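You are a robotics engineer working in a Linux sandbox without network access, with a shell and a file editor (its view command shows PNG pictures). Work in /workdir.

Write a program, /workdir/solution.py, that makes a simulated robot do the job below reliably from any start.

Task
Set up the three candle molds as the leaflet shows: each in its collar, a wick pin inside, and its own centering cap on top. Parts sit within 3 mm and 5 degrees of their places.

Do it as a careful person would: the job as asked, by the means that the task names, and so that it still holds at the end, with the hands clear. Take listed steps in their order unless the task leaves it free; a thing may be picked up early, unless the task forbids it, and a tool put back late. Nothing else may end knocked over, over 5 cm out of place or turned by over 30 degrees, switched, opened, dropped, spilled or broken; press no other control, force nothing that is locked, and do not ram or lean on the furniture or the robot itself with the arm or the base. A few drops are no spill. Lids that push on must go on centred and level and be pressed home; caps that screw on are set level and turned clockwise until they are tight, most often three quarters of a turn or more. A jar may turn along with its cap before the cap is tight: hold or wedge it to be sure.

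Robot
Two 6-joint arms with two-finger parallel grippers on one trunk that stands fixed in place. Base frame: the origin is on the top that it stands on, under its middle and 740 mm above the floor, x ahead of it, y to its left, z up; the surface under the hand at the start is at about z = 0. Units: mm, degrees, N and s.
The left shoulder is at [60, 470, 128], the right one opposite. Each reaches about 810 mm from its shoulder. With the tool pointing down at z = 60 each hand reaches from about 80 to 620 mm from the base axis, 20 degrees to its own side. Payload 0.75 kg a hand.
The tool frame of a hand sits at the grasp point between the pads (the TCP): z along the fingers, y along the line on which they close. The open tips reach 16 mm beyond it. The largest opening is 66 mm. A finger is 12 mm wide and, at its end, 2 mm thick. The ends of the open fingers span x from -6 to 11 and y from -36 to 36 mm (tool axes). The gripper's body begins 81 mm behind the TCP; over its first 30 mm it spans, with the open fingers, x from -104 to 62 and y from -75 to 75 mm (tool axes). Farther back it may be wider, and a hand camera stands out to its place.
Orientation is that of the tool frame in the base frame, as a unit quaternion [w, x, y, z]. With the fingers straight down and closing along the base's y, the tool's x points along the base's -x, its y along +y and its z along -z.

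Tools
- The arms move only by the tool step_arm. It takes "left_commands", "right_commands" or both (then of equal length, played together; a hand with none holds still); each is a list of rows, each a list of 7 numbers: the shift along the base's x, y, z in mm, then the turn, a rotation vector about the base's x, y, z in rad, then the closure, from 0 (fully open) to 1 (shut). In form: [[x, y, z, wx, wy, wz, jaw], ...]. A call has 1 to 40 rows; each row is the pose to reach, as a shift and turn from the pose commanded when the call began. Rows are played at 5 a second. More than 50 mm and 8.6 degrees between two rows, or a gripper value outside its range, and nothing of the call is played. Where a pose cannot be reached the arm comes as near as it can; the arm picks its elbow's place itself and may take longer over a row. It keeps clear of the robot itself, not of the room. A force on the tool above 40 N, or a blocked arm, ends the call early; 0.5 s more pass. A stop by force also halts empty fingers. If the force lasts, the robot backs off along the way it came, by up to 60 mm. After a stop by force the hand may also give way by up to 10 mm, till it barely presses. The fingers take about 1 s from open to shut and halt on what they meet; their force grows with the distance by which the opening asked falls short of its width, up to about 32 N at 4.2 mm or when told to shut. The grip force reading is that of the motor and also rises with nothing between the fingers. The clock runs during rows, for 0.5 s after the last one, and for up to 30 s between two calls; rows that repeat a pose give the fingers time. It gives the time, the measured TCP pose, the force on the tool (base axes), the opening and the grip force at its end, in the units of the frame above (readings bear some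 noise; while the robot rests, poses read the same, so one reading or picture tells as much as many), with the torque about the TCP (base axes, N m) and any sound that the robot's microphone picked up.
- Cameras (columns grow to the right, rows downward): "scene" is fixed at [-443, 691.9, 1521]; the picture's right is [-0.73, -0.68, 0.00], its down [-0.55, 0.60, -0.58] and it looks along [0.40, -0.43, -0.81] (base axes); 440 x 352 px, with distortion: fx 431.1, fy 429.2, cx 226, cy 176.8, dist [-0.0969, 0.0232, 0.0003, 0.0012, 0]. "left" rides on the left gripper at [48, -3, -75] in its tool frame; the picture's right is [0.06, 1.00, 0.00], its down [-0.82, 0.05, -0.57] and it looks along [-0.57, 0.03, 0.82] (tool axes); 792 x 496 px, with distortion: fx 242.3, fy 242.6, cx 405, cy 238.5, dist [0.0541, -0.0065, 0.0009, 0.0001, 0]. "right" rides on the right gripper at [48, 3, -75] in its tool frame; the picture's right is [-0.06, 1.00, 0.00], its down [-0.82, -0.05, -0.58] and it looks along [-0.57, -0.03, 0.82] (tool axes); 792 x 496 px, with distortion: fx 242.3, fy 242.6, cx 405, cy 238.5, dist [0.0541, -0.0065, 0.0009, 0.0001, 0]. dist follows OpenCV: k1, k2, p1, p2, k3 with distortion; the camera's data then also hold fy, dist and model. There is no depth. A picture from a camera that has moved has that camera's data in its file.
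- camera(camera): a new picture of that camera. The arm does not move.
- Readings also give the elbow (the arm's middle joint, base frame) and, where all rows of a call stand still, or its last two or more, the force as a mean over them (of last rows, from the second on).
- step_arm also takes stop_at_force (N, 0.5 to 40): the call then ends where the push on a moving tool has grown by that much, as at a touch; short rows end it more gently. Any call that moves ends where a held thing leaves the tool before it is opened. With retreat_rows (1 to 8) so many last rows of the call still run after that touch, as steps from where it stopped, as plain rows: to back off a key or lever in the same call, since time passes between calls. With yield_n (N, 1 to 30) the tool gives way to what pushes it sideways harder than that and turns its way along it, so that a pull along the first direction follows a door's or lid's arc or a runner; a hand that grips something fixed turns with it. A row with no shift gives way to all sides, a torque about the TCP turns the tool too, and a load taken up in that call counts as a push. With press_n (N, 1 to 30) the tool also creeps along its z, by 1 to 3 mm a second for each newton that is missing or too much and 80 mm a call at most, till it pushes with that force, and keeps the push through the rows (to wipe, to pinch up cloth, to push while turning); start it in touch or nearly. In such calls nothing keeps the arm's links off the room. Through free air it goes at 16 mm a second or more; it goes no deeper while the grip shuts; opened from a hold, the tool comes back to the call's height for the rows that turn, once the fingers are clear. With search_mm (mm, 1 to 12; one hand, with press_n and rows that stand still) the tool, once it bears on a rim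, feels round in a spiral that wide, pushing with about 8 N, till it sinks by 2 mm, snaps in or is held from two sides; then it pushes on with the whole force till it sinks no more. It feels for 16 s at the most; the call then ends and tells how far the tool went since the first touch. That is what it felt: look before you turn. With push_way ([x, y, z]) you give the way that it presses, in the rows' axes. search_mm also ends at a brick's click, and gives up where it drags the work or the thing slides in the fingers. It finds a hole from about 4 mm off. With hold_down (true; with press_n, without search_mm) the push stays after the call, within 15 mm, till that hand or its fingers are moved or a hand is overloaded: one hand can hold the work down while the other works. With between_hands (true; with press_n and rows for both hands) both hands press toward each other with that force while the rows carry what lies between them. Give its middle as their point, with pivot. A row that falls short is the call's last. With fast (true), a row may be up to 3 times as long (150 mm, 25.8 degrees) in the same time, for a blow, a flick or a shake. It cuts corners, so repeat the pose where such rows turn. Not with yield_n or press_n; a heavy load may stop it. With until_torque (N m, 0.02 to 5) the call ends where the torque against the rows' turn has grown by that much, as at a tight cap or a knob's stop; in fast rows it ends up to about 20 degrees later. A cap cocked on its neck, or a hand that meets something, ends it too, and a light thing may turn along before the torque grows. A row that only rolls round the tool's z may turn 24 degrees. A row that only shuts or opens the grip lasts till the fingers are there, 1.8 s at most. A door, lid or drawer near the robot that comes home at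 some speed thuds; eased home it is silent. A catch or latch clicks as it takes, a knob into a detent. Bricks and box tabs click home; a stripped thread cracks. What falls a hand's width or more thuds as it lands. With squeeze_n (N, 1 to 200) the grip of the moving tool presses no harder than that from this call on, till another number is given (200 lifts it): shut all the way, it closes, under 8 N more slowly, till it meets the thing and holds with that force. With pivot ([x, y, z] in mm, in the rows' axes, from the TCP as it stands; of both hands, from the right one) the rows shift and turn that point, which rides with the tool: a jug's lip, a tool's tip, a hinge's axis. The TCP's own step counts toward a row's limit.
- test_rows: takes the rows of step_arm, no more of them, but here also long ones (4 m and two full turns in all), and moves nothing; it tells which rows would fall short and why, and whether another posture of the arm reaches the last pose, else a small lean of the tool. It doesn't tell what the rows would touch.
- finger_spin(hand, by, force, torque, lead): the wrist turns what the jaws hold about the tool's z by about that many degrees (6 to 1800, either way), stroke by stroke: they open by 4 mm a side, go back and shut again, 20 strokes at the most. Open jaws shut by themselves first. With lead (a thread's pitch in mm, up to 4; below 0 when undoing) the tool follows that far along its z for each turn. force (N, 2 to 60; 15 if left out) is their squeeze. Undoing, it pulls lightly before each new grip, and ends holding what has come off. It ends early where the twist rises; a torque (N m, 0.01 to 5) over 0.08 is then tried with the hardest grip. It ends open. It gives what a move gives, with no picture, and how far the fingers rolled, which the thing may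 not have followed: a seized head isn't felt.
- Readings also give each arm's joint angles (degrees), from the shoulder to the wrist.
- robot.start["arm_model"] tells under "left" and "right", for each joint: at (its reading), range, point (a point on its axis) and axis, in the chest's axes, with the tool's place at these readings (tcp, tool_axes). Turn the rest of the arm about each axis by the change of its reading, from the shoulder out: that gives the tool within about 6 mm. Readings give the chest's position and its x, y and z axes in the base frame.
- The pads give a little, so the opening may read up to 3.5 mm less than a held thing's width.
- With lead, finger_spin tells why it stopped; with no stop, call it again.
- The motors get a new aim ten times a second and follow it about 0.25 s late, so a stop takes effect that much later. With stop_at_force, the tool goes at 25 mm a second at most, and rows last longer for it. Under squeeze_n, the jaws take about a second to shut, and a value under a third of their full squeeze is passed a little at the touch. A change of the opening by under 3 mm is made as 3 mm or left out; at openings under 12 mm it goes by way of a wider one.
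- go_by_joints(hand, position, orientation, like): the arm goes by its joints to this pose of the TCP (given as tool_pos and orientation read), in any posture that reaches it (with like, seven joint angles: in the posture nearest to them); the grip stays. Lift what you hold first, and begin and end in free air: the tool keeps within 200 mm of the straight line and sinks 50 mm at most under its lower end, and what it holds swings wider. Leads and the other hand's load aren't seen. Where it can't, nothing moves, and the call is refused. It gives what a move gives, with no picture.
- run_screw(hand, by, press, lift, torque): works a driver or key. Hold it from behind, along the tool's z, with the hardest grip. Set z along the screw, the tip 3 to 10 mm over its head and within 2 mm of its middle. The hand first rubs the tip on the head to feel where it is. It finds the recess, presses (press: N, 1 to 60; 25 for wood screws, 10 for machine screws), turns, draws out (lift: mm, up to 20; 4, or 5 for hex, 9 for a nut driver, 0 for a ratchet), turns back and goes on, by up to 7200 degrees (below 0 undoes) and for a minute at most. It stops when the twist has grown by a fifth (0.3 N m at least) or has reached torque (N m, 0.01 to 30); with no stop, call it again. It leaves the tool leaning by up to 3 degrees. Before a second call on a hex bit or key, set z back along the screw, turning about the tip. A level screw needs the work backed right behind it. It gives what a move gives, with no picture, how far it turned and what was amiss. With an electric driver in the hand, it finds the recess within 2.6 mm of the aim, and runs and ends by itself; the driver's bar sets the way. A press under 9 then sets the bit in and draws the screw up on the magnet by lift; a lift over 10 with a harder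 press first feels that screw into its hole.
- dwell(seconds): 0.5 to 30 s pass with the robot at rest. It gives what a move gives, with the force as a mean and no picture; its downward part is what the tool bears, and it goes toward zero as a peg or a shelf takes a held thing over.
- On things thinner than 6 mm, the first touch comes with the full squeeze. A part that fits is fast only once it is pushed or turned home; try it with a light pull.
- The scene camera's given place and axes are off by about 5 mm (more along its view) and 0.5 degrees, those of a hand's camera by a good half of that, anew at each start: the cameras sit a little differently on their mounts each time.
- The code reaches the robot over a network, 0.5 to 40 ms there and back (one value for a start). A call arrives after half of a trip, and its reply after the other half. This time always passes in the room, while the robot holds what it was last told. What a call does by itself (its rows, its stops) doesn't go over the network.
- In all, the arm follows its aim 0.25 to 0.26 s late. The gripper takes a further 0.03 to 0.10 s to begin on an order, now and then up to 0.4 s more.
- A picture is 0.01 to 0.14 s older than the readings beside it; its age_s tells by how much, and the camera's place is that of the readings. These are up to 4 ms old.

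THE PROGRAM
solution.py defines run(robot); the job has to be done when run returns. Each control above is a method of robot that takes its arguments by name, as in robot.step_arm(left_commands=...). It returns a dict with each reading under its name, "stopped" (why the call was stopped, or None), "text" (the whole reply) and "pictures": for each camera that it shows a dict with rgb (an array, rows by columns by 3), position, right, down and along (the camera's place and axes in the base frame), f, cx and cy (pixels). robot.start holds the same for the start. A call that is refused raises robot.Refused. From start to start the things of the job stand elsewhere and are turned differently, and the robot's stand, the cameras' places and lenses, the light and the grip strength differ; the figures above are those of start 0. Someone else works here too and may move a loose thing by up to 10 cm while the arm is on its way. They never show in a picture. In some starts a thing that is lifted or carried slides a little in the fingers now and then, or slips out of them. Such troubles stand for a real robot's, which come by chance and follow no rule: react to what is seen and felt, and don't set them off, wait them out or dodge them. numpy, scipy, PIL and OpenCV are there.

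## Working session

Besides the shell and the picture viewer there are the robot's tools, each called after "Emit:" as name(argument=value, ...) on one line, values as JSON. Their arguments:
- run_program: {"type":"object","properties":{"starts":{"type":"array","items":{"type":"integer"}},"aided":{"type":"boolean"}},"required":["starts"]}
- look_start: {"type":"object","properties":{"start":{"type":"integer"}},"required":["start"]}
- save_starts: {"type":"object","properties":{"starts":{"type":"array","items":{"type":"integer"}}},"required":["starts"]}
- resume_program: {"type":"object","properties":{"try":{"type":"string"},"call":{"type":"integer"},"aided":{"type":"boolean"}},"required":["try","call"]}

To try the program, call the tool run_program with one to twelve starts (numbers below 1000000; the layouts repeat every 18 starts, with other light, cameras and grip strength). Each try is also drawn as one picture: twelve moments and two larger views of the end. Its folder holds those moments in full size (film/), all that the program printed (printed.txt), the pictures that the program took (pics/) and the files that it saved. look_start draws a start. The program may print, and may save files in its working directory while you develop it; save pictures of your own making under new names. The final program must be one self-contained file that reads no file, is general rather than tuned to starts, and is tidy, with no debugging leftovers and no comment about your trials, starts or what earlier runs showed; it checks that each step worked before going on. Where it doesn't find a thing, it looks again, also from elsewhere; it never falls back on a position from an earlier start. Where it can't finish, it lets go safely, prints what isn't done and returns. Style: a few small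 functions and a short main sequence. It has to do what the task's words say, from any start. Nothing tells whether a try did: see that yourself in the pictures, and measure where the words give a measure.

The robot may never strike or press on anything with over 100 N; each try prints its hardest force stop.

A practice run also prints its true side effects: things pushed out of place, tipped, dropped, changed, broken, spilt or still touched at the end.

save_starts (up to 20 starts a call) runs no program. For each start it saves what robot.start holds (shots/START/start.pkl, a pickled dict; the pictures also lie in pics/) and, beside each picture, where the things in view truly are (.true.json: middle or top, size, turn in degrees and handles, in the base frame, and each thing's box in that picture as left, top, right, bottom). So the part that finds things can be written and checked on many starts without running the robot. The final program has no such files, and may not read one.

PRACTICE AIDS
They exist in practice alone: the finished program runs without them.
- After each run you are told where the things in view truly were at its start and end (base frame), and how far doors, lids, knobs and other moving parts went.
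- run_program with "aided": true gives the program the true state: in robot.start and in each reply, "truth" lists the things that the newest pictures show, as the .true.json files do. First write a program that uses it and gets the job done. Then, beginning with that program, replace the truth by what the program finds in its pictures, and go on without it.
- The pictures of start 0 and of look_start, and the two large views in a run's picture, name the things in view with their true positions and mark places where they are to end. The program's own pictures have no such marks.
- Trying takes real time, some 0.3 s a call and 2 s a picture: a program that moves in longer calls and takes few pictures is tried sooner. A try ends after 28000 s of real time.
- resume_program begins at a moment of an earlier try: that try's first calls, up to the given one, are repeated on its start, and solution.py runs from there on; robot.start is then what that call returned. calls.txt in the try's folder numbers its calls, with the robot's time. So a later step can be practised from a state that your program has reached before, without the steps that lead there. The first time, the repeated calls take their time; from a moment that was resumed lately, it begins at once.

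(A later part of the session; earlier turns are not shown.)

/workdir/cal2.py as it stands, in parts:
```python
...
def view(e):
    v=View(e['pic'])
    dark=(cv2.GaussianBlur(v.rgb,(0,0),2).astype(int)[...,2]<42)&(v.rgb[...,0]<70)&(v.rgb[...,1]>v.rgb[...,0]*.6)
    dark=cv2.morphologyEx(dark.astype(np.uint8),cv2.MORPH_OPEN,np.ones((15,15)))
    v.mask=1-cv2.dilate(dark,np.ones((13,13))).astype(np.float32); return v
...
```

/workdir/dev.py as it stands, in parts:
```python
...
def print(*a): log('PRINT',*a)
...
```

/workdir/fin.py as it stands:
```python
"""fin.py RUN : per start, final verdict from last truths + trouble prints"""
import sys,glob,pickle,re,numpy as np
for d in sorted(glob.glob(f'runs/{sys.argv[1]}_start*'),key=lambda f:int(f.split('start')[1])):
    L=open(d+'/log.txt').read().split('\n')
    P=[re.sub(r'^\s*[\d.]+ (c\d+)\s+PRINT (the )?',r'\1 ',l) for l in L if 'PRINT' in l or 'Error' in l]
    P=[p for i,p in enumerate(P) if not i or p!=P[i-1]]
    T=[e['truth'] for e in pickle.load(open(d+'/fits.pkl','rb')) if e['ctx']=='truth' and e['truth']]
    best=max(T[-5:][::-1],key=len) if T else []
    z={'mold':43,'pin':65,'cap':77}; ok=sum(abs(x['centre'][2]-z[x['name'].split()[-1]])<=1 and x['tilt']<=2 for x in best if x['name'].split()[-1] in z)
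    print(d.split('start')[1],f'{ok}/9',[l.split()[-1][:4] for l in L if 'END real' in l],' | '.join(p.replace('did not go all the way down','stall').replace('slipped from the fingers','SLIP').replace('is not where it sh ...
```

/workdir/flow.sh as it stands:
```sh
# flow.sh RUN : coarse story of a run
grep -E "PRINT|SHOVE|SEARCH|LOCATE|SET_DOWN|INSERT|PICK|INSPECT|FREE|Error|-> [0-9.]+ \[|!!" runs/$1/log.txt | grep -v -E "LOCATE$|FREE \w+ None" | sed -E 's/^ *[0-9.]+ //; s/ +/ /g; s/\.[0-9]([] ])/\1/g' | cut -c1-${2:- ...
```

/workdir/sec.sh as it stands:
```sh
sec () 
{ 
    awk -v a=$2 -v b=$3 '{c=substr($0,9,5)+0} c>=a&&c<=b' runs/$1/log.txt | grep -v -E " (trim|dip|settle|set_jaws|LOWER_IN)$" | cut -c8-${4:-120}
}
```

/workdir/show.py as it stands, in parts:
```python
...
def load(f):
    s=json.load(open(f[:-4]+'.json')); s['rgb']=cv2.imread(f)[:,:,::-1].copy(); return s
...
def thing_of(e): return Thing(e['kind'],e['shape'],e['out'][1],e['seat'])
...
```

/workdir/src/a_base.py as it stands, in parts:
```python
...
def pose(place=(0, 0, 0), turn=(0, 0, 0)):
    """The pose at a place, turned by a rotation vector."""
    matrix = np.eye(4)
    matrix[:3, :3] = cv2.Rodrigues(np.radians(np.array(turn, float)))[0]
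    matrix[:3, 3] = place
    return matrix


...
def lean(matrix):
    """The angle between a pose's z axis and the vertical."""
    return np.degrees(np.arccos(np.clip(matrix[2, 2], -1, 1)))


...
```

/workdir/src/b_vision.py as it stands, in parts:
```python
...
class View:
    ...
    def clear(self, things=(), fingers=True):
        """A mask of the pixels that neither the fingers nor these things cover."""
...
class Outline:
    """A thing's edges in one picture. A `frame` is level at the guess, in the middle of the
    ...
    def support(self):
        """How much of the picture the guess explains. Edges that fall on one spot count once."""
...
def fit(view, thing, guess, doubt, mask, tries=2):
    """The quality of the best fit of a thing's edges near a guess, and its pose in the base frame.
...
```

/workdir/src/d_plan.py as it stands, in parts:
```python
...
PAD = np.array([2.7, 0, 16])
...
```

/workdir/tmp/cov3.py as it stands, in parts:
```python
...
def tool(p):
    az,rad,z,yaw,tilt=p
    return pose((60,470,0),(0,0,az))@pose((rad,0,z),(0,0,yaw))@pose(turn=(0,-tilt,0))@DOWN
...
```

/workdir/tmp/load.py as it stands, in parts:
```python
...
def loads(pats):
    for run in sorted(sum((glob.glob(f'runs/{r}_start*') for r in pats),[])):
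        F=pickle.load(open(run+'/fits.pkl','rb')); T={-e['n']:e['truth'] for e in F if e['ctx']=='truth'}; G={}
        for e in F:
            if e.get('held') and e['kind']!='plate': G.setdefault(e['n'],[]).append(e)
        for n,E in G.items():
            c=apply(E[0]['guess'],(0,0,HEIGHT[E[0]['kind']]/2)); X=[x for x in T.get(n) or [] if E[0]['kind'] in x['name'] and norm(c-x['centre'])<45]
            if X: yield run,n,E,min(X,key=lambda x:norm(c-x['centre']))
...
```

Emit:
run_program(starts=[146,147,148,149,150,151,152,153,154,155,156,157], aided=true)

```text
start 146: the program ran to its end; ended at 690 s after 384 calls; force stops 0; side effects: none; picture: runs/039_start146/film.png
truly, at the start (base frame, mm): pouring plate middle [306.0, 58.0, 11.0], turned -89.0 degrees; round mold middle [340.0, -349.0, 33.0], turned 130.0 degrees; wick pin middle [176.0, 188.0, 51.0], turned 164.0 degrees; round centering cap middle [218.0, 313.0, 8.0], turned -155.0 degrees; square mold middle [419.0, -57.0, 33.0], turned -130.0 degrees; wick pin middle [311.0, 419.0, 51.0], turned -117.0 degrees; square centering cap middle [119.0, 41.0, 8.0], turned 160.0 degrees; hexagon mold middle [299.0, -212.0, 33.0], turned 172.0 degrees; wick pin middle [210.0, -152.0, 51.0], turned 174.0 degrees; hexagon centering cap middle [412.0, 312.0, 8.0], turned 137.0 degrees; leaflet middle [638.0, 41.0, 133.0], turned -70.0 degrees
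truly, at the end (base frame, mm): pouring plate middle [306.0, 58.0, 11.0], turned -89.0 degrees; round mold middle [305.0, 158.0, 43.0], turned -118.0 degrees; wick pin middle [306.0, 58.0, 65.0], turned -136.0 degrees; round centering cap middle [305.0, 158.0, 77.0], turned -104.0 degrees; square mold middle [306.0, 58.0, 43.0], turned -89.0 degrees; wick pin middle [305.0, 158.0, 65.0], turned -100.0 degrees; square centering cap middle [306.0, 58.0, 77.0], turned -89.0 degrees; hexagon mold middle [307.0, -43.0, 43.0], turned 151.0 degrees; hexagon centering cap middle [307.0, -43.0, 77.0], turned 90.0 degrees

start 147: the program ran to its end; ended at 573 s after 349 calls; force stops 0; side effects: none; picture: runs/039_start147/film.png
truly, at the start (base frame, mm): pouring plate middle [304.0, 71.0, 11.0], turned 84.0 degrees; round mold middle [295.0, -428.0, 33.0], turned 129.0 degrees; wick pin middle [140.0, 208.0, 51.0], turned 88.0 degrees; round centering cap middle [466.0, 268.0, 8.0], turned 67.0 degrees; square mold middle [441.0, -41.0, 33.0], turned 126.0 degrees; wick pin middle [433.0, 63.0, 51.0], turned -43.0 degrees; square centering cap middle [239.0, 487.0, 8.0], turned 99.0 degrees; hexagon mold middle [234.0, -341.0, 33.0], turned 58.0 degrees; wick pin middle [175.0, 24.0, 51.0], turned -6.0 degrees; hexagon centering cap middle [110.0, 311.0, 8.0], turned -20.0 degrees; leaflet middle [628.0, -112.0, 133.0], turned -93.0 degrees
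truly, at the end (base frame, mm): pouring plate middle [304.0, 71.0, 11.0], turned 84.0 degrees; round mold middle [293.0, -29.0, 43.0], turned 141.0 degrees; wick pin middle [303.0, 72.0, 65.0], turned 144.0 degrees; round centering cap middle [293.0, -28.0, 77.0], turned 23.0 degrees; square mold middle [303.0, 71.0, 43.0], turned 174.0 degrees; wick pin middle [315.0, 171.0, 65.0], turned -47.0 degrees; square centering cap middle [303.0, 72.0, 77.0], turned 84.0 degrees; hexagon mold middle [315.0, 171.0, 43.0], turned 84.0 degrees; hexagon centering cap middle [314.0, 171.0, 77.0], turned -37.0 degrees

start 148: the program ran to its end; ended at 938 s after 460 calls; force stops 0; side effects: none; picture: runs/039_start148/film.png
truly, at the start (base frame, mm): pouring plate middle [215.0, -23.0, 11.0], turned -131.0 degrees; round mold middle [251.0, -446.0, 33.0], turned 141.0 degrees; wick pin middle [494.0, 133.0, 51.0], turned 104.0 degrees; round centering cap middle [307.0, 266.0, 8.0], turned -141.0 degrees; square mold middle [401.0, -276.0, 33.0], turned 54.0 degrees; wick pin middle [144.0, 203.0, 51.0], turned 130.0 degrees; square centering cap middle [424.0, 301.0, 8.0], turned -98.0 degrees; hexagon mold middle [423.0, -83.0, 33.0], turned -97.0 degrees; wick pin middle [408.0, 86.0, 51.0], turned 132.0 degrees; hexagon centering cap middle [179.0, 335.0, 8.0], turned 57.0 degrees; leaflet middle [670.0, 61.0, 133.0], turned -79.0 degrees
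truly, at the end (base frame, mm): pouring plate middle [215.0, -23.0, 11.0], turned -131.0 degrees; round mold middle [281.0, 53.0, 43.0], turned -164.0 degrees; wick pin middle [149.0, -97.0, 65.0], turned 62.0 degrees; round centering cap middle [281.0, 52.0, 77.0], turned 153.0 degrees; square mold middle [215.0, -23.0, 43.0], turned 139.0 degrees; wick pin middle [215.0, -23.0, 65.0], turned 148.0 degrees; square centering cap middle [215.0, -23.0, 77.0], turned -131.0 degrees; hexagon mold middle [149.0, -97.0, 43.0], turned -11.0 degrees; hexagon centering cap middle [150.0, -97.0, 77.0], turned 169.0 degrees

start 149: the program ran to its end; ended at 575 s after 343 calls; force stops 0; side effects: none; picture: runs/039_start149/film.png
truly, at the start (base frame, mm): pouring plate middle [160.0, 70.0, 11.0], turned 84.0 degrees; round mold middle [305.0, -146.0, 33.0], turned -47.0 degrees; wick pin middle [322.0, 53.0, 51.0], turned 153.0 degrees; round centering cap middle [358.0, 442.0, 8.0], turned 146.0 degrees; square mold middle [200.0, -324.0, 33.0], turned 72.0 degrees; wick pin middle [410.0, 261.0, 51.0], turned -142.0 degrees; square centering cap middle [368.0, 151.0, 8.0], turned -9.0 degrees; hexagon mold middle [306.0, -341.0, 33.0], turned 13.0 degrees; wick pin middle [435.0, -35.0, 51.0], turned 41.0 degrees; hexagon centering cap middle [215.0, 384.0, 8.0], turned -171.0 degrees; leaflet middle [629.0, -34.0, 133.0], turned -85.0 degrees
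truly, at the end (base frame, mm): pouring plate middle [160.0, 70.0, 11.0], turned 84.0 degrees; round mold middle [149.0, -30.0, 43.0], turned -103.0 degrees; wick pin middle [159.0, 70.0, 65.0], turned -170.0 degrees; round centering cap middle [149.0, -30.0, 77.0], turned 84.0 degrees; square mold middle [159.0, 70.0, 43.0], turned 84.0 degrees; square centering cap middle [159.0, 70.0, 77.0], turned -6.0 degrees; hexagon mold middle [170.0, 169.0, 43.0], turned -36.0 degrees; wick pin middle [170.0, 169.0, 65.0], turned 20.0 degrees; hexagon centering cap middle [170.0, 169.0, 77.0], turned 144.0 degrees

start 150: the program ran to its end; ended at 555 s after 315 calls; force stops 0; side effects: none; picture: runs/039_start150/film.png
truly, at the start (base frame, mm): pouring plate middle [202.0, -18.0, 11.0], turned -109.0 degrees; round mold middle [48.0, -212.0, 33.0], turned -141.0 degrees; wick pin middle [370.0, 115.0, 51.0], turned 137.0 degrees; round centering cap middle [299.0, 250.0, 8.0], turned -97.0 degrees; square mold middle [295.0, -320.0, 33.0], turned -1.0 degrees; wick pin middle [110.0, 255.0, 51.0], turned 43.0 degrees; square centering cap middle [375.0, 36.0, 8.0], turned -1.0 degrees; hexagon mold middle [406.0, -378.0, 33.0], turned 42.0 degrees; wick pin middle [411.0, -140.0, 51.0], turned -7.0 degrees; hexagon centering cap middle [430.0, 200.0, 8.0], turned 137.0 degrees; leaflet middle [583.0, -85.0, 133.0], turned -90.0 degrees
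truly, at the end (base frame, mm): pouring plate middle [202.0, -18.0, 11.0], turned -109.0 degrees; round mold middle [234.0, 77.0, 43.0], turned -149.0 degrees; wick pin middle [234.0, 77.0, 65.0], turned 91.0 degrees; round centering cap middle [234.0, 77.0, 77.0], turned -141.0 degrees; square mold middle [201.0, -17.0, 43.0], turned 161.0 degrees; wick pin middle [170.0, -113.0, 65.0], turned 39.0 degrees; square centering cap middle [202.0, -17.0, 77.0], turned -18.0 degrees; hexagon mold middle [169.0, -113.0, 43.0], turned 131.0 degrees; wick pin middle [201.0, -17.0, 65.0], turned 21.0 degrees; hexagon centering cap middle [170.0, -113.0, 77.0], turned 71.0 degrees

start 151: the program ran to its end; ended at 624 s after 350 calls; force stops 0; side effects: none; picture: runs/039_start151/film.png
truly, at the start (base frame, mm): pouring plate middle [141.0, 76.0, 11.0], turned -85.0 degrees; round mold middle [316.0, -260.0, 33.0], turned 111.0 degrees; wick pin middle [289.0, 129.0, 51.0], turned -144.0 degrees; round centering cap middle [294.0, 459.0, 8.0], turned 97.0 degrees; square mold middle [501.0, -170.0, 33.0], turned 178.0 degrees; wick pin middle [261.0, 252.0, 51.0], turned 113.0 degrees; square centering cap middle [435.0, 131.0, 8.0], turned -142.0 degrees; hexagon mold middle [313.0, -120.0, 33.0], turned 135.0 degrees; wick pin middle [276.0, -37.0, 51.0], turned 78.0 degrees; hexagon centering cap middle [261.0, 360.0, 8.0], turned 63.0 degrees; leaflet middle [618.0, 90.0, 133.0], turned -90.0 degrees
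truly, at the end (base frame, mm): pouring plate middle [141.0, 76.0, 11.0], turned -85.0 degrees; round mold middle [131.0, 176.0, 43.0], turned -172.0 degrees; wick pin middle [141.0, 76.0, 65.0], turned -170.0 degrees; round centering cap middle [131.0, 176.0, 77.0], turned 20.0 degrees; square mold middle [141.0, 76.0, 43.0], turned -175.0 degrees; wick pin middle [131.0, 176.0, 65.0], turned 118.0 degrees; square centering cap middle [141.0, 76.0, 77.0], turned -175.0 degrees; hexagon mold middle [150.0, -23.0, 43.0], turned 155.0 degrees; wick pin middle [151.0, -23.0, 65.0], turned 128.0 degrees; hexagon centering cap middle [151.0, -23.0, 77.0], turned 35.0 degrees

start 152: the program ran to its end; ended at 738 s after 435 calls; force stops 0; side effects: none; picture: runs/039_start152/film.png
truly, at the start (base frame, mm): pouring plate middle [307.0, -70.0, 11.0], turned -91.0 degrees; round mold middle [101.0, -5.0, 33.0], turned -85.0 degrees; wick pin middle [459.0, 70.0, 51.0], turned 98.0 degrees; round centering cap middle [310.0, 171.0, 8.0], turned 45.0 degrees; square mold middle [183.0, -197.0, 33.0], turned 38.0 degrees; wick pin middle [191.0, 55.0, 51.0], turned -132.0 degrees; square centering cap middle [139.0, 283.0, 8.0], turned -165.0 degrees; hexagon mold middle [480.0, -238.0, 33.0], turned 12.0 degrees; wick pin middle [415.0, -57.0, 51.0], turned 8.0 degrees; hexagon centering cap middle [418.0, 201.0, 8.0], turned -166.0 degrees; leaflet middle [686.0, -14.0, 133.0], turned -91.0 degrees
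truly, at the end (base frame, mm): pouring plate middle [307.0, -70.0, 11.0], turned -91.0 degrees; round mold middle [310.0, 30.0, 43.0], turned -156.0 degrees; wick pin middle [305.0, -171.0, 65.0], turned 97.0 degrees; round centering cap middle [310.0, 30.0, 77.0], turned 29.0 degrees; square mold middle [308.0, -69.0, 43.0], turned -1.0 degrees; square centering cap middle [308.0, -69.0, 77.0], turned 89.0 degrees; hexagon mold middle [305.0, -170.0, 43.0], turned 29.0 degrees; wick pin middle [308.0, -69.0, 65.0], turned 36.0 degrees; hexagon centering cap middle [305.0, -170.0, 77.0], turned -152.0 degrees

start 153: the program ran to its end; ended at 575 s after 351 calls; force stops 0; side effects: none; picture: runs/039_start153/film.png
truly, at the start (base frame, mm): pouring plate middle [247.0, -13.0, 11.0], turned 88.0 degrees; round mold middle [332.0, 190.0, 33.0], turned -117.0 degrees; wick pin middle [0.0, -217.0, 51.0], turned -154.0 degrees; round centering cap middle [-6.0, -329.0, 8.0], turned -96.0 degrees; square mold middle [294.0, 382.0, 33.0], turned -82.0 degrees; square centering cap middle [205.0, -476.0, 8.0], turned 162.0 degrees; hexagon mold middle [60.0, 306.0, 33.0], turned -127.0 degrees; wick pin middle [120.0, 162.0, 51.0], turned -130.0 degrees; hexagon centering cap middle [344.0, -339.0, 8.0], turned 99.0 degrees
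truly, at the end (base frame, mm): pouring plate middle [247.0, -13.0, 11.0], turned 88.0 degrees; round mold middle [244.0, -113.0, 43.0], turned -150.0 degrees; wick pin middle [243.0, -113.0, 65.0], turned 160.0 degrees; round centering cap middle [244.0, -113.0, 77.0], turned -122.0 degrees; square mold middle [247.0, -13.0, 43.0], turned -92.0 degrees; wick pin middle [247.0, -13.0, 65.0], turned 50.0 degrees; square centering cap middle [247.0, -13.0, 77.0], turned -92.0 degrees; hexagon mold middle [250.0, 87.0, 43.0], turned -92.0 degrees; wick pin middle [250.0, 87.0, 65.0], turned -75.0 degrees; hexagon centering cap middle [250.0, 87.0, 77.0], turned 148.0 degrees

start 154: the program ran to its end; ended at 590 s after 363 calls; force stops 0; side effects: none; picture: runs/039_start154/film.png
truly, at the start (base frame, mm): pouring plate middle [184.0, 71.0, 11.0], turned 66.0 degrees; round mold middle [354.0, -391.0, 33.0], turned 154.0 degrees; round centering cap middle [408.0, -68.0, 8.0], turned -137.0 degrees; square mold middle [222.0, -366.0, 33.0], turned -162.0 degrees; wick pin middle [206.0, -191.0, 51.0], turned 125.0 degrees; square centering cap middle [454.0, 191.0, 8.0], turned 162.0 degrees; hexagon mold middle [412.0, -165.0, 33.0], turned -128.0 degrees; wick pin middle [432.0, -294.0, 51.0], turned 157.0 degrees; hexagon centering cap middle [343.0, 305.0, 8.0], turned -131.0 degrees; leaflet middle [668.0, 6.0, 133.0], turned -92.0 degrees
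truly, at the end (base frame, mm): pouring plate middle [184.0, 71.0, 11.0], turned 66.0 degrees; round mold middle [143.0, -20.0, 43.0], turned -97.0 degrees; wick pin middle [183.0, 72.0, 65.0], turned 43.0 degrees; round centering cap middle [143.0, -20.0, 77.0], turned -143.0 degrees; square mold middle [184.0, 72.0, 43.0], turned -114.0 degrees; wick pin middle [143.0, -20.0, 65.0], turned 103.0 degrees; square centering cap middle [184.0, 72.0, 77.0], turned 156.0 degrees; hexagon mold middle [225.0, 163.0, 43.0], turned -114.0 degrees; wick pin middle [224.0, 163.0, 65.0], turned -137.0 degrees; hexagon centering cap middle [225.0, 163.0, 77.0], turned -174.0 degrees

start 155: the program ran to its end; ended at 841 s after 439 calls; force stops 0; side effects: none; picture: runs/039_start155/film.png
truly, at the start (base frame, mm): pouring plate middle [148.0, -159.0, 11.0], turned -160.0 degrees; round mold middle [267.0, -573.0, 33.0], turned 2.0 degrees; wick pin middle [202.0, 25.0, 51.0], turned -138.0 degrees; round centering cap middle [407.0, 39.0, 8.0], turned 127.0 degrees; square mold middle [312.0, -434.0, 33.0], turned -131.0 degrees; wick pin middle [421.0, 160.0, 51.0], turned 126.0 degrees; square centering cap middle [275.0, 236.0, 8.0], turned -82.0 degrees; hexagon mold middle [397.0, -359.0, 33.0], turned 58.0 degrees; wick pin middle [350.0, -255.0, 51.0], turned 107.0 degrees; hexagon centering cap middle [175.0, 158.0, 8.0], turned 28.0 degrees; leaflet middle [636.0, -238.0, 133.0], turned -88.0 degrees
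truly, at the end (base frame, mm): pouring plate middle [148.0, -159.0, 11.0], turned -160.0 degrees; round mold middle [242.0, -124.0, 43.0], turned 133.0 degrees; wick pin middle [242.0, -124.0, 65.0], turned -176.0 degrees; round centering cap middle [242.0, -125.0, 77.0], turned 125.0 degrees; square mold middle [148.0, -159.0, 43.0], turned -70.0 degrees; wick pin middle [53.0, -193.0, 65.0], turned -155.0 degrees; square centering cap middle [148.0, -159.0, 77.0], turned 20.0 degrees; hexagon mold middle [54.0, -193.0, 43.0], turned 140.0 degrees; wick pin middle [148.0, -160.0, 65.0], turned 111.0 degrees; hexagon centering cap middle [54.0, -193.0, 77.0], turned -40.0 degrees

start 156: the program ran to its end; ended at 525 s after 314 calls; force stops 0; side effects: none; picture: runs/039_start156/film.png
truly, at the start (base frame, mm): pouring plate middle [247.0, 60.0, 11.0], turned -171.0 degrees; round mold middle [75.0, -157.0, 33.0], turned 51.0 degrees; wick pin middle [299.0, 477.0, 51.0], turned 25.0 degrees; round centering cap middle [308.0, 348.0, 8.0], turned 3.0 degrees; square mold middle [294.0, -60.0, 33.0], turned -173.0 degrees; wick pin middle [284.0, 256.0, 51.0], turned -59.0 degrees; square centering cap middle [68.0, 201.0, 8.0], turned -48.0 degrees; hexagon mold middle [189.0, -100.0, 33.0], turned 30.0 degrees; wick pin middle [214.0, -270.0, 51.0], turned -21.0 degrees; hexagon centering cap middle [184.0, 359.0, 8.0], turned 177.0 degrees; leaflet middle [561.0, 97.0, 133.0], turned -98.0 degrees
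truly, at the end (base frame, mm): pouring plate middle [247.0, 60.0, 11.0], turned -171.0 degrees; round mold middle [345.0, 76.0, 43.0], turned 31.0 degrees; wick pin middle [246.0, 60.0, 65.0], turned 15.0 degrees; round centering cap middle [345.0, 76.0, 77.0], turned -50.0 degrees; square mold middle [246.0, 61.0, 43.0], turned -81.0 degrees; wick pin middle [345.0, 76.0, 65.0], turned -108.0 degrees; square centering cap middle [246.0, 61.0, 77.0], turned 9.0 degrees; hexagon mold middle [147.0, 45.0, 43.0], turned 9.0 degrees; wick pin middle [147.0, 45.0, 65.0], turned 2.0 degrees; hexagon centering cap middle [147.0, 45.0, 77.0], turned 129.0 degrees

start 157: the program ran to its end; ended at 644 s after 364 calls; force stops 0; side effects: none; picture: runs/039_start157/film.png
truly, at the start (base frame, mm): pouring plate middle [289.0, -43.0, 11.0], turned -87.0 degrees; round mold middle [149.0, -251.0, 33.0], turned 101.0 degrees; wick pin middle [295.0, 398.0, 51.0], turned -54.0 degrees; round centering cap middle [443.0, 202.0, 8.0], turned 94.0 degrees; square mold middle [148.0, -41.0, 33.0], turned 108.0 degrees; wick pin middle [178.0, 102.0, 51.0], turned 23.0 degrees; square centering cap middle [335.0, 182.0, 8.0], turned -57.0 degrees; hexagon mold middle [427.0, -224.0, 33.0], turned -18.0 degrees; wick pin middle [192.0, -410.0, 51.0], turned 150.0 degrees; hexagon centering cap middle [201.0, 259.0, 8.0], turned -16.0 degrees; leaflet middle [650.0, 22.0, 133.0], turned -73.0 degrees
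truly, at the end (base frame, mm): pouring plate middle [289.0, -43.0, 11.0], turned -87.0 degrees; round mold middle [284.0, 57.0, 43.0], turned 84.0 degrees; wick pin middle [284.0, 56.0, 65.0], turned -141.0 degrees; round centering cap middle [284.0, 57.0, 77.0], turned 19.0 degrees; square mold middle [289.0, -43.0, 43.0], turned 3.0 degrees; wick pin middle [295.0, -143.0, 65.0], turned 59.0 degrees; square centering cap middle [289.0, -44.0, 77.0], turned -87.0 degrees; hexagon mold middle [295.0, -143.0, 43.0], turned -27.0 degrees; wick pin middle [289.0, -43.0, 65.0], turned 140.0 degrees; hexagon centering cap middle [296.0, -143.0, 77.0], turned 33.0 degrees
```

```bash
cd /workdir && python3 fin.py 039
```

```text
146 9/9 ['848.'] c195 pin did not go in | c276 round cap ? | c290 square cap GONE | c357 hexagon cap ? | c384 DONE
147 9/9 ['709.'] c67 round mold ? | c349 DONE
148 9/9 ['1171'] c47 round mold GONE | c116 square mold SLIP | c347 hexagon cap SLIP | c460 DONE
149 9/9 ['710.'] c47 round mold GONE | c343 DONE
150 9/9 ['714.'] c112 hexagon mold stall | c315 DONE
151 9/9 ['781.'] c67 round mold GONE | c350 DONE
152 9/9 ['863.'] c64 round mold stall | c74 round mold stall | c86 round mold stall | c96 round mold stall | c435 DONE
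153 9/9 ['732.'] c67 round mold stall | c235 round cap GONE | c351 DONE
154 9/9 ['702.'] c363 DONE
155 9/9 ['1043'] c81 square mold SLIP | c98 square mold GONE | c310 round cap ? | c389 square cap stall | c439 DONE
156 9/9 ['663.'] c314 DONE
157 9/9 ['805.'] c47 round mold GONE | c293 square cap ? | c364 DONE
```

```bash
cd /workdir && sh flow.sh 039_start152 | head -24; . ./sec.sh; sec 039_start152 52 125 110 | grep -v "fit " | head -120
```

```text
c42 PICK left round mold [99 -6 -0]
c53 INSERT left round mold round
c64 PRINT the round mold did not go all the way down
c74 PRINT the round mold did not go all the way down
c86 PRINT the round mold did not go all the way down
c96 PRINT the round mold did not go all the way down
c96 PRINT the round mold did not go all the way down
c96 FREE left round mold
c96 SET_DOWN left round mold [180. -20. 0.]
c109 SEARCH round mold [179 -19 -3]
c127 -> 0.60 [193 -3 -0] 0.32 (42s)
c127 PICK left round mold [193 -3 -0]
c136 INSERT left round mold round
c154 PICK right square mold [ 183 -197 -0]
c164 INSERT right square mold square
c183 PICK right hexagon mold [ 480 -236 -0]
c193 INSERT right hexagon mold hexagon
c210 PICK left pin [191. 54 -0]
c220 INSERT left pin round
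c242 PICK right pin [415 -56 -0]
c252 INSERT right pin square
c275 PICK left pin [459 70. -0]
c285 SET_DOWN left pin [200. 0. 0.]
c296 PICK right pin [200 1 0]
c53    [pic 21 left ] 
c53    -> width 45.60 (22s)
c53  INSERT left round mold round
c55      [pic 22 left ] 
c56      settled [ 0.7  0.8 -0.7  0.1  0.2 -0.5]
c57      . [ 0.3  0.8  2.1 -0.5  0.4  0.3] F 0.20 w 45.60
c58      . [-0.3  1.3 -0.5 -0.3  0.5  0.2] F 0.60 w 45.60
c59      . [-1.   2.3 -3.1  0.   0.9  0. ] F 0.10 w 45.60
c60      . [-1.   2.3 -3.1  0.   0.9  0. ] F 3.30 w 45.60
c61      . [-0.9  2.5 -3.2  0.2  0.9  0.4] F 8.50 w 45.60
c61      dip -> 11.75 F 8.50
c61      wiggle
c62      . [ 0.4  0.3 -4.5 -0.2  1.2  0.9] F 8.90 w 45.60
c63      . [ 0.4  0.2 -4.5 -0.2  1.2  0.8] F 7.20 w 45.60
c64      . [ 0.6  0.2 -4.6 -0.2  1.2  0.8] F 14.70 w 45.60
c64      dip -> 10.31 F 14.70
c64      TROUBLE the round mold did not go all the way down
c64    PRINT the round mold did not go all the way down
c66      [pic 23 left ] 
c67      settled [ 0.2 -0.5 -0.7  0.2 -0.   0.2]
c68      . [ 0.2 -1.8  3.2 -0.4  0.2  0.1] F 0.30 w 45.40
c69      . [ 0.  -2.2  1.2 -0.4  0.2  0.1] F 1.70 w 45.40
c70      . [-0.6 -0.6 -1.5 -0.2  0.4 -0. ] F 1.30 w 45.40
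c71      . [-0.8 -0.1 -1.6  0.1  0.5 -0.1] F 3.60 w 45.40
c72      . [-0.9 -0.1 -1.6  0.   0.6 -0.1] F 7.80 w 45.40
c72      dip -> 13.40 F 7.80
c72      wiggle
c73      . [-0.2 -0.4 -1.9 -0.   0.8  0.5] F 8.30 w 45.40
c74      . [-0.2 -0.5 -1.9 -0.2  0.8  0.4] F 8.10 w 45.40
c74      dip -> 13.08 F 8.10
c74      TROUBLE the round mold did not go all the way down
c74    PRINT the round mold did not go all the way down
c76      [pic 24 left ] 
c77      settled [-1.7  1.   1.  -0.1  0.2 -0.2]
c78      . [ 0.7 -1.6  8.1 -1.1 -0.2 -0.1] F -2.30 w 45.40
c79      . [ 1.3 -1.5  8.  -1.  -0.3 -0.1] F -0.60 w 45.40
c80      . [ 1.  -2.4  7.8 -1.3 -0.3 -0.1] F 0.60 w 45.40
c81      . [-0.6 -0.2  2.3 -0.4  0.3 -0.1] F -1.10 w 45.40
c82      . [ 0.4 -1.1  1.7 -0.6  0.1 -0. ] F 1.90 w 45.40
c83      . [-0.8  0.1 -3.6 -0.   0.5 -0.1] F -1.90 w 45.40
c84      . [-0.7  0.1 -3.9 -0.   0.5 -0.1] F 9.00 w 45.40
c84      dip -> 11.08 F 9.00
c84      wiggle
c85      . [ 0.1 -0.4 -4.3 -0.1  0.6  0.6] F 2.80 w 45.40
c86      . [ 0.1 -0.6 -4.4 -0.2  0.6  0.4] F 11.50 w 45.40
c86      dip -> 10.57 F 11.50
c86      TROUBLE the round mold did not go all the way down
c86    PRINT the round mold did not go all the way down
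c88      [pic 25 left ] 
c89      settled [-0.9  0.5 -0.4  0.  -0.1 -0.3]
c90      . [-0.3 -1.6  3.3 -1.   0.3  0.1] F 1.30 w 45.40
c91      . [-0.8 -0.8  0.1 -0.7  0.5  0.2] F -0.30 w 45.40
c92      . [-1.  -0.  -3.  -0.4  0.5  0.2] F 0.80 w 45.40
c93      . [-1.6  0.5 -6.3 -0.1  0.8  0.2] F 3.60 w 45.40
c94      . [-1.7  0.7 -6.4  0.   0.9  0.2] F 7.30 w 45.40
c94      dip -> 8.57 F 7.30
c94      wiggle
c95      . [-2.   1.5 -6.8  0.3  0.6  0.6] F 6.80 w 45.40
c96      . [-2.   1.5 -6.8  0.3  0.6  0.6] F 10.90 w 45.40
c96      dip -> 8.19 F 10.90
c96      TROUBLE the round mold did not go all the way down
c96    PRINT the round mold did not go all the way down
c96    TROUBLE the round mold did not go all the way down
c96  PRINT the round mold did not go all the way down
c96  FREE left round mold
c96    SET_DOWN left round mold [180. -20.   0.]
c98      [pic 26 left ] 
c100     settled [ 0.7 -0.1 -0.4  0.2  0.   0.1]
c106     dip -> 5.48 F 11.80
c109     -> (19s)
c109   -> (26s)
c109 FREE right None
c109 SEARCH round mold [179.8 -19.7  -3.5]
c112   [pic 27 right ] 
c114   [pic 28 right ] 
c116   [pic 29 right ] 
c118   [pic 30 right ] 
c121   [pic 31 left ] 
c123   [pic 32 left ] 
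c125   [pic 33 left ] 
```

```bash
cd /workdir && . ./sec.sh; sec 039_start152 42 155 110 | grep -E "fit |PICK|INSERT|\[pic|dip ->" | grep -v -E "c1(1[2-9]|2[0-7]) " | head -60; python3 - <<'EOF'
import pickle,numpy as np
F=pickle.load(open('/workdir/runs/039_start152/fits.pkl','rb'))
for e in F:
    if e['ctx']=='truth' and 20<=-e['n']<=26:
        print(-e['n'],[(x['name'],x['centre'],x['tilt'],x['yaw']) for x in e['truth'] if x['name'] in('round mold','pouring plate')])
EOF
```

```text
c42  [pic 18 left ] 
c42  PICK left round mold [99.8 -6.1 -0.7]
c44    [pic 19 left ] 
c44    fit round mold   q 0.40 [-0.1  1.   0.  -0.  -0.1  0. ]
c46    [pic 20 left ] 
c46    fit round mold   q 0.42 [ 1.5  0.2  0.3  0.3 -0.7 -0.2]
c53    [pic 21 left ] 
c53    fit round mold held  q 0.51 [ 2.6  1.9  0.3  0.1 -3.  -0.5]
c53    fit round mold held  q 0.53 [ 1.4 -0.1 -0.3 -0.1 -1.1 -0.3]
c53  INSERT left round mold round
c55      [pic 22 left ] 
c55      fit round mold held  q 0.54 [ 0.1  0.1  0.1  0.  -0.2  0. ]
c55      fit round mold held  q 0.54 [ 0.  -0.1  0.  -0.1 -0.  -0. ]
c55      fit plate   q 0.77 [-0.9 -0.1  0.3 -0.1  0.3  0.1]
c61      dip -> 11.75 F 8.50
c64      dip -> 10.31 F 14.70
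c66      [pic 23 left ] 
c66      fit round mold held  q 0.52 [-0.2 -0.2 -0.6 -0.1  0.8 -1. ]
c66      fit round mold held  q 0.48 [-0.8  0.6  0.1  0.6  0.8 -0.1]
c66      fit plate   q 0.77 [-0.  -0.2 -0.1  0.   0.2  0. ]
c72      dip -> 13.40 F 7.80
c74      dip -> 13.08 F 8.10
c76      [pic 24 left ] 
c76      fit round mold held  q 0.55 [-1.1  0.2 -1.8  0.1  0.3 -0.5]
c76      fit round mold held  q 0.54 [-0.1  0.1 -0.1  0.1  0.1 -0.4]
c76      fit plate   q 0.77 [ 0.1  0.4  0.   0.   0.  -0. ]
c84      dip -> 11.08 F 9.00
c86      dip -> 10.57 F 11.50
c88      [pic 25 left ] 
c88      fit round mold held  q 0.49 [-2.1 -0.5 -3.9 -0.1  0.9 -0.6]
c88      fit round mold held  q 0.51 [ 0.2 -0.3 -0.4 -0.3 -0.2 -0.5]
c88      fit plate   q 0.58 [ 1.3 -1.3  0.5 -0.1  0.2  0.1]
c94      dip -> 8.57 F 7.30
c96      dip -> 8.19 F 10.90
c98      [pic 26 left ] 
c98      fit round mold held  q 0.46 [ 1.  -1.6 -5.4 -1.2 -0.2 -0.8]
c98      fit round mold held  q 0.47 [ 0.1 -0.1 -0.2 -0.  -0.  -0.5]
c106     dip -> 5.48 F 11.80
c129   [pic 35 left ] 
c129   fit round mold   q 0.53 [-0.4  1.3  0.8 -0.2  0.  -1. ]
c131   [pic 36 left ] 
c131   fit round mold   q 0.54 [ 0.1  0.  -0.8  0.1  0.   0.3]
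c136   [pic 37 left ] 
c136   fit round mold held  q 0.54 [ 1.4 -0.5 -0.3 -0.3 -0.   0.9]
c136   fit round mold held  q 0.53 [-0.  -0.   0.  -0.   0.1  0.8]
c136 INSERT left round mold round
c138     [pic 38 left ] 
c138     fit round mold held  q 0.63 [-0.1 -0.2  0.2 -0.2  0.1  0.8]
c138     fit round mold held  q 0.63 [ 0.   0.  -0.1  0.   0.   0.5]
c138     fit plate   q 0.66 [ 0.4 -0.5  0.4  0.  -0.3  0. ]
c150     dip -> 2.93 F 11.10
c154   [pic 39 left ] 
c154     fit plate   q 0.68 [ 0.1  0.  -0.  -0.  -0.1  0. ]
c154     fit round mold  round q 0.65 [-1.7  1.8  0.1  1.4  0.8  1.6]
c154 PICK right square mold [ 183.5 -197.1   -0.6]
20 [('pouring plate', [307.0, -70.0, 11.0], 0, -91.0), ('round mold', [101.0, -5.0, 33.0], 0, -85.0)]
21 [('pouring plate', [307.0, -70.0, 11.0], 0, -91.0), ('round mold', [101.0, -1.0, 47.0], 1, -86.0)]
22 [('pouring plate', [307.0, -70.0, 11.0], 0, -91.0), ('round mold', [306.0, 29.0, 77.0], 5, -88.0)]
23 [('pouring plate', [307.0, -70.0, 11.0], 0, -91.0), ('round mold', [306.0, 29.0, 78.0], 7, -73.0)]
24 [('pouring plate', [307.0, -70.0, 11.0], 0, -91.0), ('round mold', [306.0, 31.0, 75.0], 6, -104.0)]
25 [('pouring plate', [307.0, -70.0, 11.0], 0, -91.0), ('round mold', [314.0, 30.0, 80.0], 9, 107.0)]
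26 [('pouring plate', [307.0, -70.0, 11.0], 0, -91.0), ('round mold', [186.0, -14.0, 50.0], 12, 139.0)]
```

```bash
cd /workdir && python3 show.py 039_start152 22 23 24 25 -c
```

```text
(no output)
```

View /workdir/tmp/a.png

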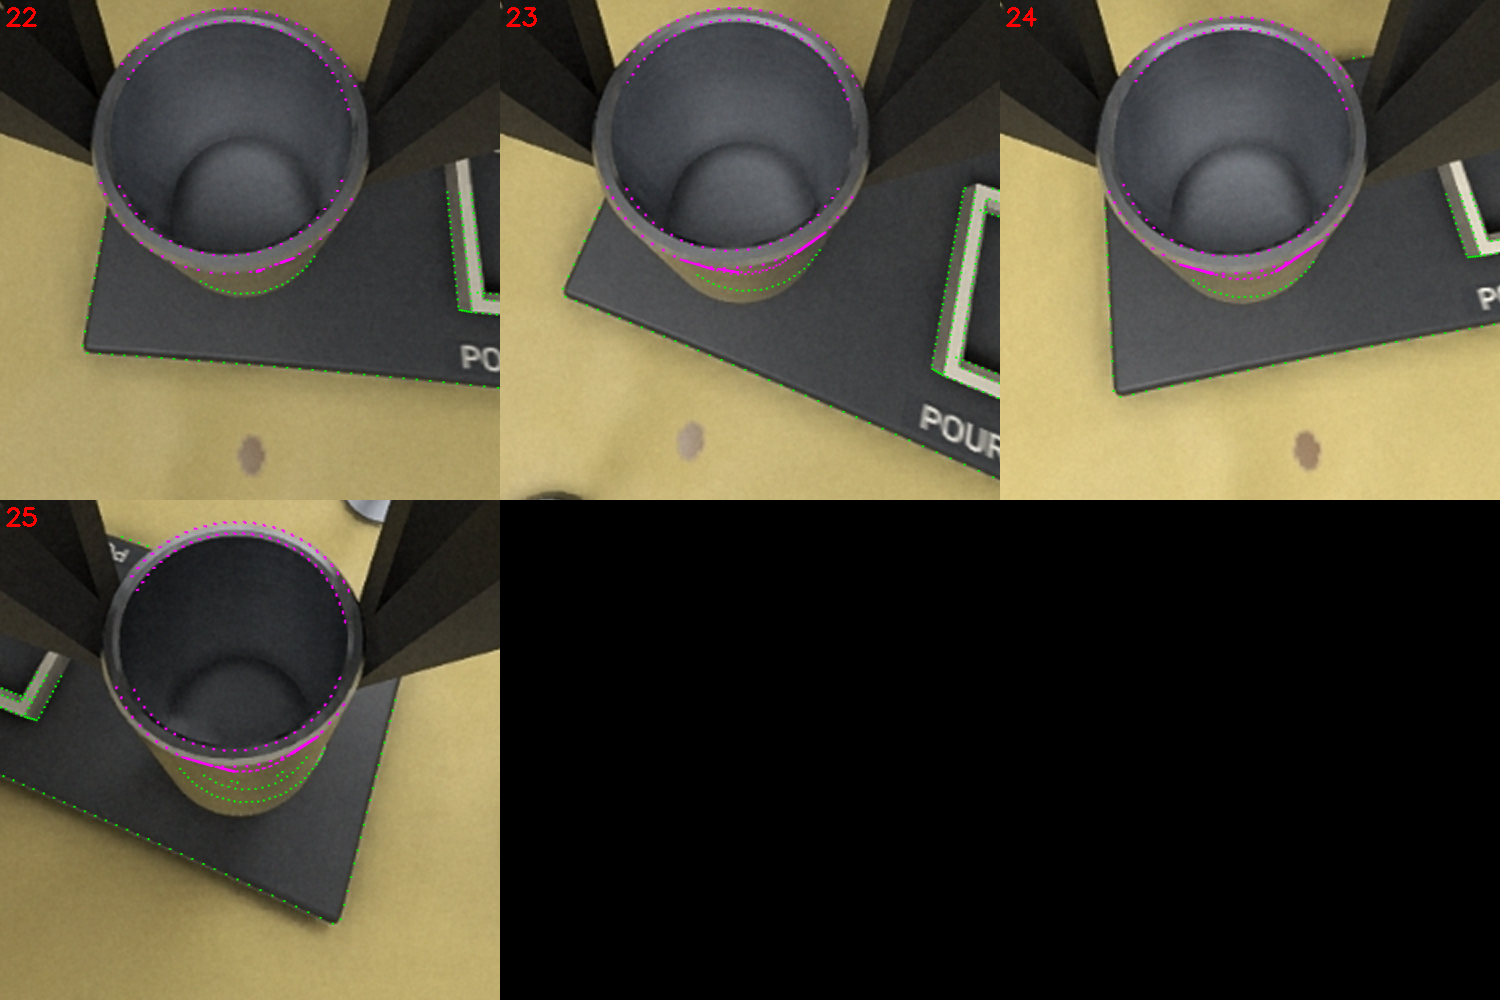

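```bash
cd /workdir; cat tmp/load.py | head -50; cat > tmp/tilts.py <<'EOF'
import pickle,glob,sys,numpy as np,collections
R=collections.defaultdict(list)
for run in sys.argv[1:]:
  for d in sorted(glob.glob(f'runs/{run}_start*')):
    try: F=pickle.load(open(d+'/fits.pkl','rb'))
    except: continue
    T={-e['n']:e['truth'] for e in F if e['ctx']=='truth'}
    last={}
    for e in F:
        if e['ctx'] in('lower_in',) and e.get('held'): last[e['n']]=e
    for n,e in last.items():
        P=e['out'][1]; h={'mold':33,'pin':50.5,'cap':8}[e['kind']]; c=P[:3,3]+h*P[:3,2]
        t=[x for x in T[n] or [] if e['kind'] in x['name']]
        if not t: continue
        x=min(t,key=lambda x:np.linalg.norm(c-x['centre']))
        if np.linalg.norm(c-x['centre'])>25: continue
        R[(e['kind'],e['shape'])].append((abs(x['tilt']-np.degrees(np.arccos(P[2,2]))),d[5:],n))
for k,v in R.items():
    a=np.array([x[0] for x in v]); print(k,len(v),np.percentile(a,[50,75,90,97]).round(1),[(round(x[0]),x[1],x[2]) for x in v if x[0]>2.6][:14])
EOF
python3 tmp/tilts.py 027 028 035 038 039
```

```text
from show import *
np.set_printoptions(suppress=True,precision=1,linewidth=200)
def loads(pats):
    for run in sorted(sum((glob.glob(f'runs/{r}_start*') for r in pats),[])):
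        F=pickle.load(open(run+'/fits.pkl','rb')); T={-e['n']:e['truth'] for e in F if e['ctx']=='truth'}; G={}
        for e in F:
            if e.get('held') and e['kind']!='plate': G.setdefault(e['n'],[]).append(e)
        for n,E in G.items():
            c=apply(E[0]['guess'],(0,0,HEIGHT[E[0]['kind']]/2)); X=[x for x in T.get(n) or [] if E[0]['kind'] in x['name'] and norm(c-x['centre'])<45]
            if X: yield run,n,E,min(X,key=lambda x:norm(c-x['centre']))
if __name__=='__main__':
    Q={}
    for run,n,E,x in loads(sys.argv[1:]):
        a,b=E[0],E[-1]; name=str(thing_of(a)); Q.setdefault(name,[]).append((a['out'][0],abs(lean(b['out'][1])-x['tilt'])))
        turn=np.degrees(np.arccos(np.clip(a['guess'][:3,2]@b['out'][1][:3,2],-1,1)))
        if turn>7 or abs(lean(b['out'][1])-x['tilt'])>5: print(run[5:].replace('start',''),n,name,a['ctx'][:5],'q %.2f>%.2f'%(a['out'][0],b['out'][0]),'turn %.0f lean prior %.0f fit %.0f true %d'%(turn,lean(a['guess']),lean(b['out'][1]),x['tilt']))
    for k,v in Q.items(): v=np.array(v); print(k,len(v),'q',np.percentile(v[:,0],[2,10,50]).round(2).tolist(),'err',np.percentile(v[:,1],[50,90,98]))
('mold', 'round') 71 [0.4 0.6 0.8 4.9] [(5, '039_start152', 22), (5, '039_start152', 23), (5, '039_start152', 24), (8, '039_start152', 25)]
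('mold', 'square') 63 [0.5 0.7 0.8 1. ] []
('mold', 'hexagon') 63 [0.4 0.6 0.8 1. ] []
('pin', 'round') 189 [0.5 0.8 1.2 1.7] [(4, '028_start99', 43)]
('cap', 'round') 71 [0.3 0.5 0.7 0.9] []
('cap', 'square') 73 [0.5 0.8 1.  1.3] [(31, '027_start89', 65)]
('cap', 'hexagon') 60 [0.5 0.6 0.8 0.9] []
```

```bash
cd /workdir && cat show.py | head -40; cat > tmp/held.py <<'EOF'
from load import *
import sys
for run,n,E,x in loads(['039']):
    if not run.endswith('152') or E[0]['kind']!='mold' or E[0]['shape']!='round': continue
    e=E[0]; view=view_of(run,e); part=thing_of(e); mask=view.clear(); tool=e['cam']@inv(e['eye']); grip=inv(e['guess'])@tool
    out=[]
    for swing in (0,-4,4,-8,8,-12,12):
        guess=tool@pose(PAD,(0,swing,0))@pose(-PAD)@inv(grip)
        q,p=fit(view,part,guess,(2,2,1,2),mask,1)
        out.append('%d:q%.2f s%.0f l%.0f'%(swing,q,Outline(view,part,p,mask).support(),lean(p)))
    print(n,'true',x['tilt'],'prior %.0f'%lean(e['guess']),' | '.join(out))
EOF
PYTHONPATH=.:tmp python3 tmp/held.py
```

```text
"""show.py RUNPREFIX n1 n2 ... [-c] [-r] : overlays of logged fits (-c: crop+zoom near the fingers, -r raw)"""
import sys,glob,pickle,json
exec(''.join(open(f'src/{n}.py').read() for n in('a_base','b_vision','c_arm')))
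def pics(run):
    fs=sorted([f for f in glob.glob(run+'/pics/*.png') if not f.split('/')[-1].startswith('000_')],key=lambda f:int(f.split('/')[-1].split('_')[0]))
    return [None]+fs
def load(f):
    s=json.load(open(f[:-4]+'.json')); s['rgb']=cv2.imread(f)[:,:,::-1].copy(); return s
class FH:
    def __init__(s,e): s.joints=None; s.opening=e['opening']; s.eye=e['eye']; s.T=e['cam']@inv(e['eye']); s.load=None
    def true_pose(s,j): return s.T
def mask_of(e): return cv2.imdecode(e['mask'],0).astype(np.float32)
def thing_of(e): return Thing(e['kind'],e['shape'],e['out'][1],e['seat'])
if __name__=='__main__':
    crop='-c' in sys.argv; raw='-r' in sys.argv; k=2 if crop else 1; ims=[]
    for a in sys.argv[1:]:
        if a[0]=='-': continue
        if '_' in a: run=glob.glob('runs/'+a)[0]; F=pickle.load(open(run+'/fits.pkl','rb')); P=pics(run); continue
        n=int(a); shot=load(P[n]); im=cv2.resize(shot['rgb'][:,:,::-1],None,fx=k,fy=k,interpolation=cv2.INTER_CUBIC)
        for e in F:
            if e['n']==n and not raw and e['ctx'] not in('calibrate_arms','truth'):
                v=View(FH(e),shot); C=inv(v.pose)@e['out'][1]; m=mask_of(e)
                u=v.project(apply(C,edge_points(thing_of(e),inv(C)[:3,3],2)[0])); u=u[sample(m,u[None])[0]>.5]
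                for q in (u+.5)*k-.5: cv2.circle(im,tuple(np.rint(q*16).astype(int)),8,(255,0,255) if e['held'] else (0,255,0),-1,cv2.LINE_AA,4)
        if crop: im=im[60:560,560:1060]
        im=im[::-1,::-1].copy(); cv2.putText(im,str(n),(5,25),0,0.8,(0,0,255),2); ims.append(im)
    w=min(len(ims),3 if crop else 2)
    ims+=[ims[0]*0]*(-len(ims)%w)
    cv2.imwrite('tmp/a.png',np.vstack([np.hstack(ims[i:i+w]) for i in range(0,len(ims),w)]))Traceback (most recent call last):
  File "/workdir/tmp/held.py", line 1, in <module>
    from load import *
  File "/workdir/tmp/load.py", line 1, in <module>
    from show import *
  File "/workdir/show.py", line 3, in <module>
    exec(''.join(open(f'src/{n}.py').read() for n in('a_base','b_vision','c_arm')))
    ~~~~^^^^^^^^^^^^^^^^^^^^^^^^^^^^^^^^^^^^^^^^^^^^^^^^^^^^^^^^^^^^^^^^^^^^^^^^^^^
  File "<string>", line 12, in <module>
ModuleNotFoundError: No module named 'cv2'
```

```bash
cd /workdir && sed -i 's/view=view_of(run,e)/view=View(FH(e),load(pics(run)[n]))/; 1a PAD=np.array([2.7,0,16])' tmp/held.py && PYTHONPATH=$PYTHONPATH:.:tmp python3 tmp/held.py
```

```text
21 true 1 prior 1 0:q0.55 s44 l5 | -4:q0.55 s57 l5 | 4:q0.31 s35 l3 | -8:q0.47 s51 l8 | 8:q0.26 s21 l5 | -12:q0.41 s41 l12 | 12:q0.21 s19 l10
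22 true 5 prior 0 0:q0.56 s63 l0 | -4:q0.45 s53 l3 | 4:q0.69 s112 l5 | -8:q0.40 s41 l8 | 8:q0.69 s111 l5 | -12:q0.38 s33 l12 | 12:q0.29 s29 l9
23 true 7 prior 0 0:q0.44 s49 l0 | -4:q0.40 s35 l3 | 4:q0.66 s111 l8 | -8:q0.36 s28 l7 | 8:q0.66 s113 l8 | -12:q0.43 s40 l12 | 12:q0.36 s48 l10
24 true 6 prior 1 0:q0.54 s55 l0 | -4:q0.47 s50 l3 | 4:q0.66 s112 l6 | -8:q0.40 s38 l7 | 8:q0.67 s109 l6 | -12:q0.35 s27 l11 | 12:q0.30 s25 l10
25 true 9 prior 1 0:q0.43 s32 l2 | -4:q0.36 s36 l4 | 4:q0.37 s39 l2 | -8:q0.41 s37 l8 | 8:q0.61 s95 l8 | -12:q0.38 s31 l12 | 12:q0.60 s97 l8
26 true 12 prior 0 0:q0.47 s49 l1 | -4:q0.40 s39 l3 | 4:q0.44 s38 l1 | -8:q0.37 s29 l8 | 8:q0.57 s101 l11 | -12:q0.36 s27 l12 | 12:q0.58 s100 l11
37 true 0 prior 0 0:q0.53 s85 l0 | -4:q0.51 s84 l0 | 4:q0.35 s38 l4 | -8:q0.30 s34 l7 | 8:q0.31 s35 l6 | -12:q0.23 s28 l12 | 12:q0.25 s18 l12
38 true 1 prior 1 0:q0.63 s122 l1 | -4:q0.61 s115 l1 | 4:q0.44 s61 l4 | -8:q0.34 s41 l6 | 8:q0.38 s50 l7 | -12:q0.22 s25 l11 | 12:q0.29 s29 l13
```

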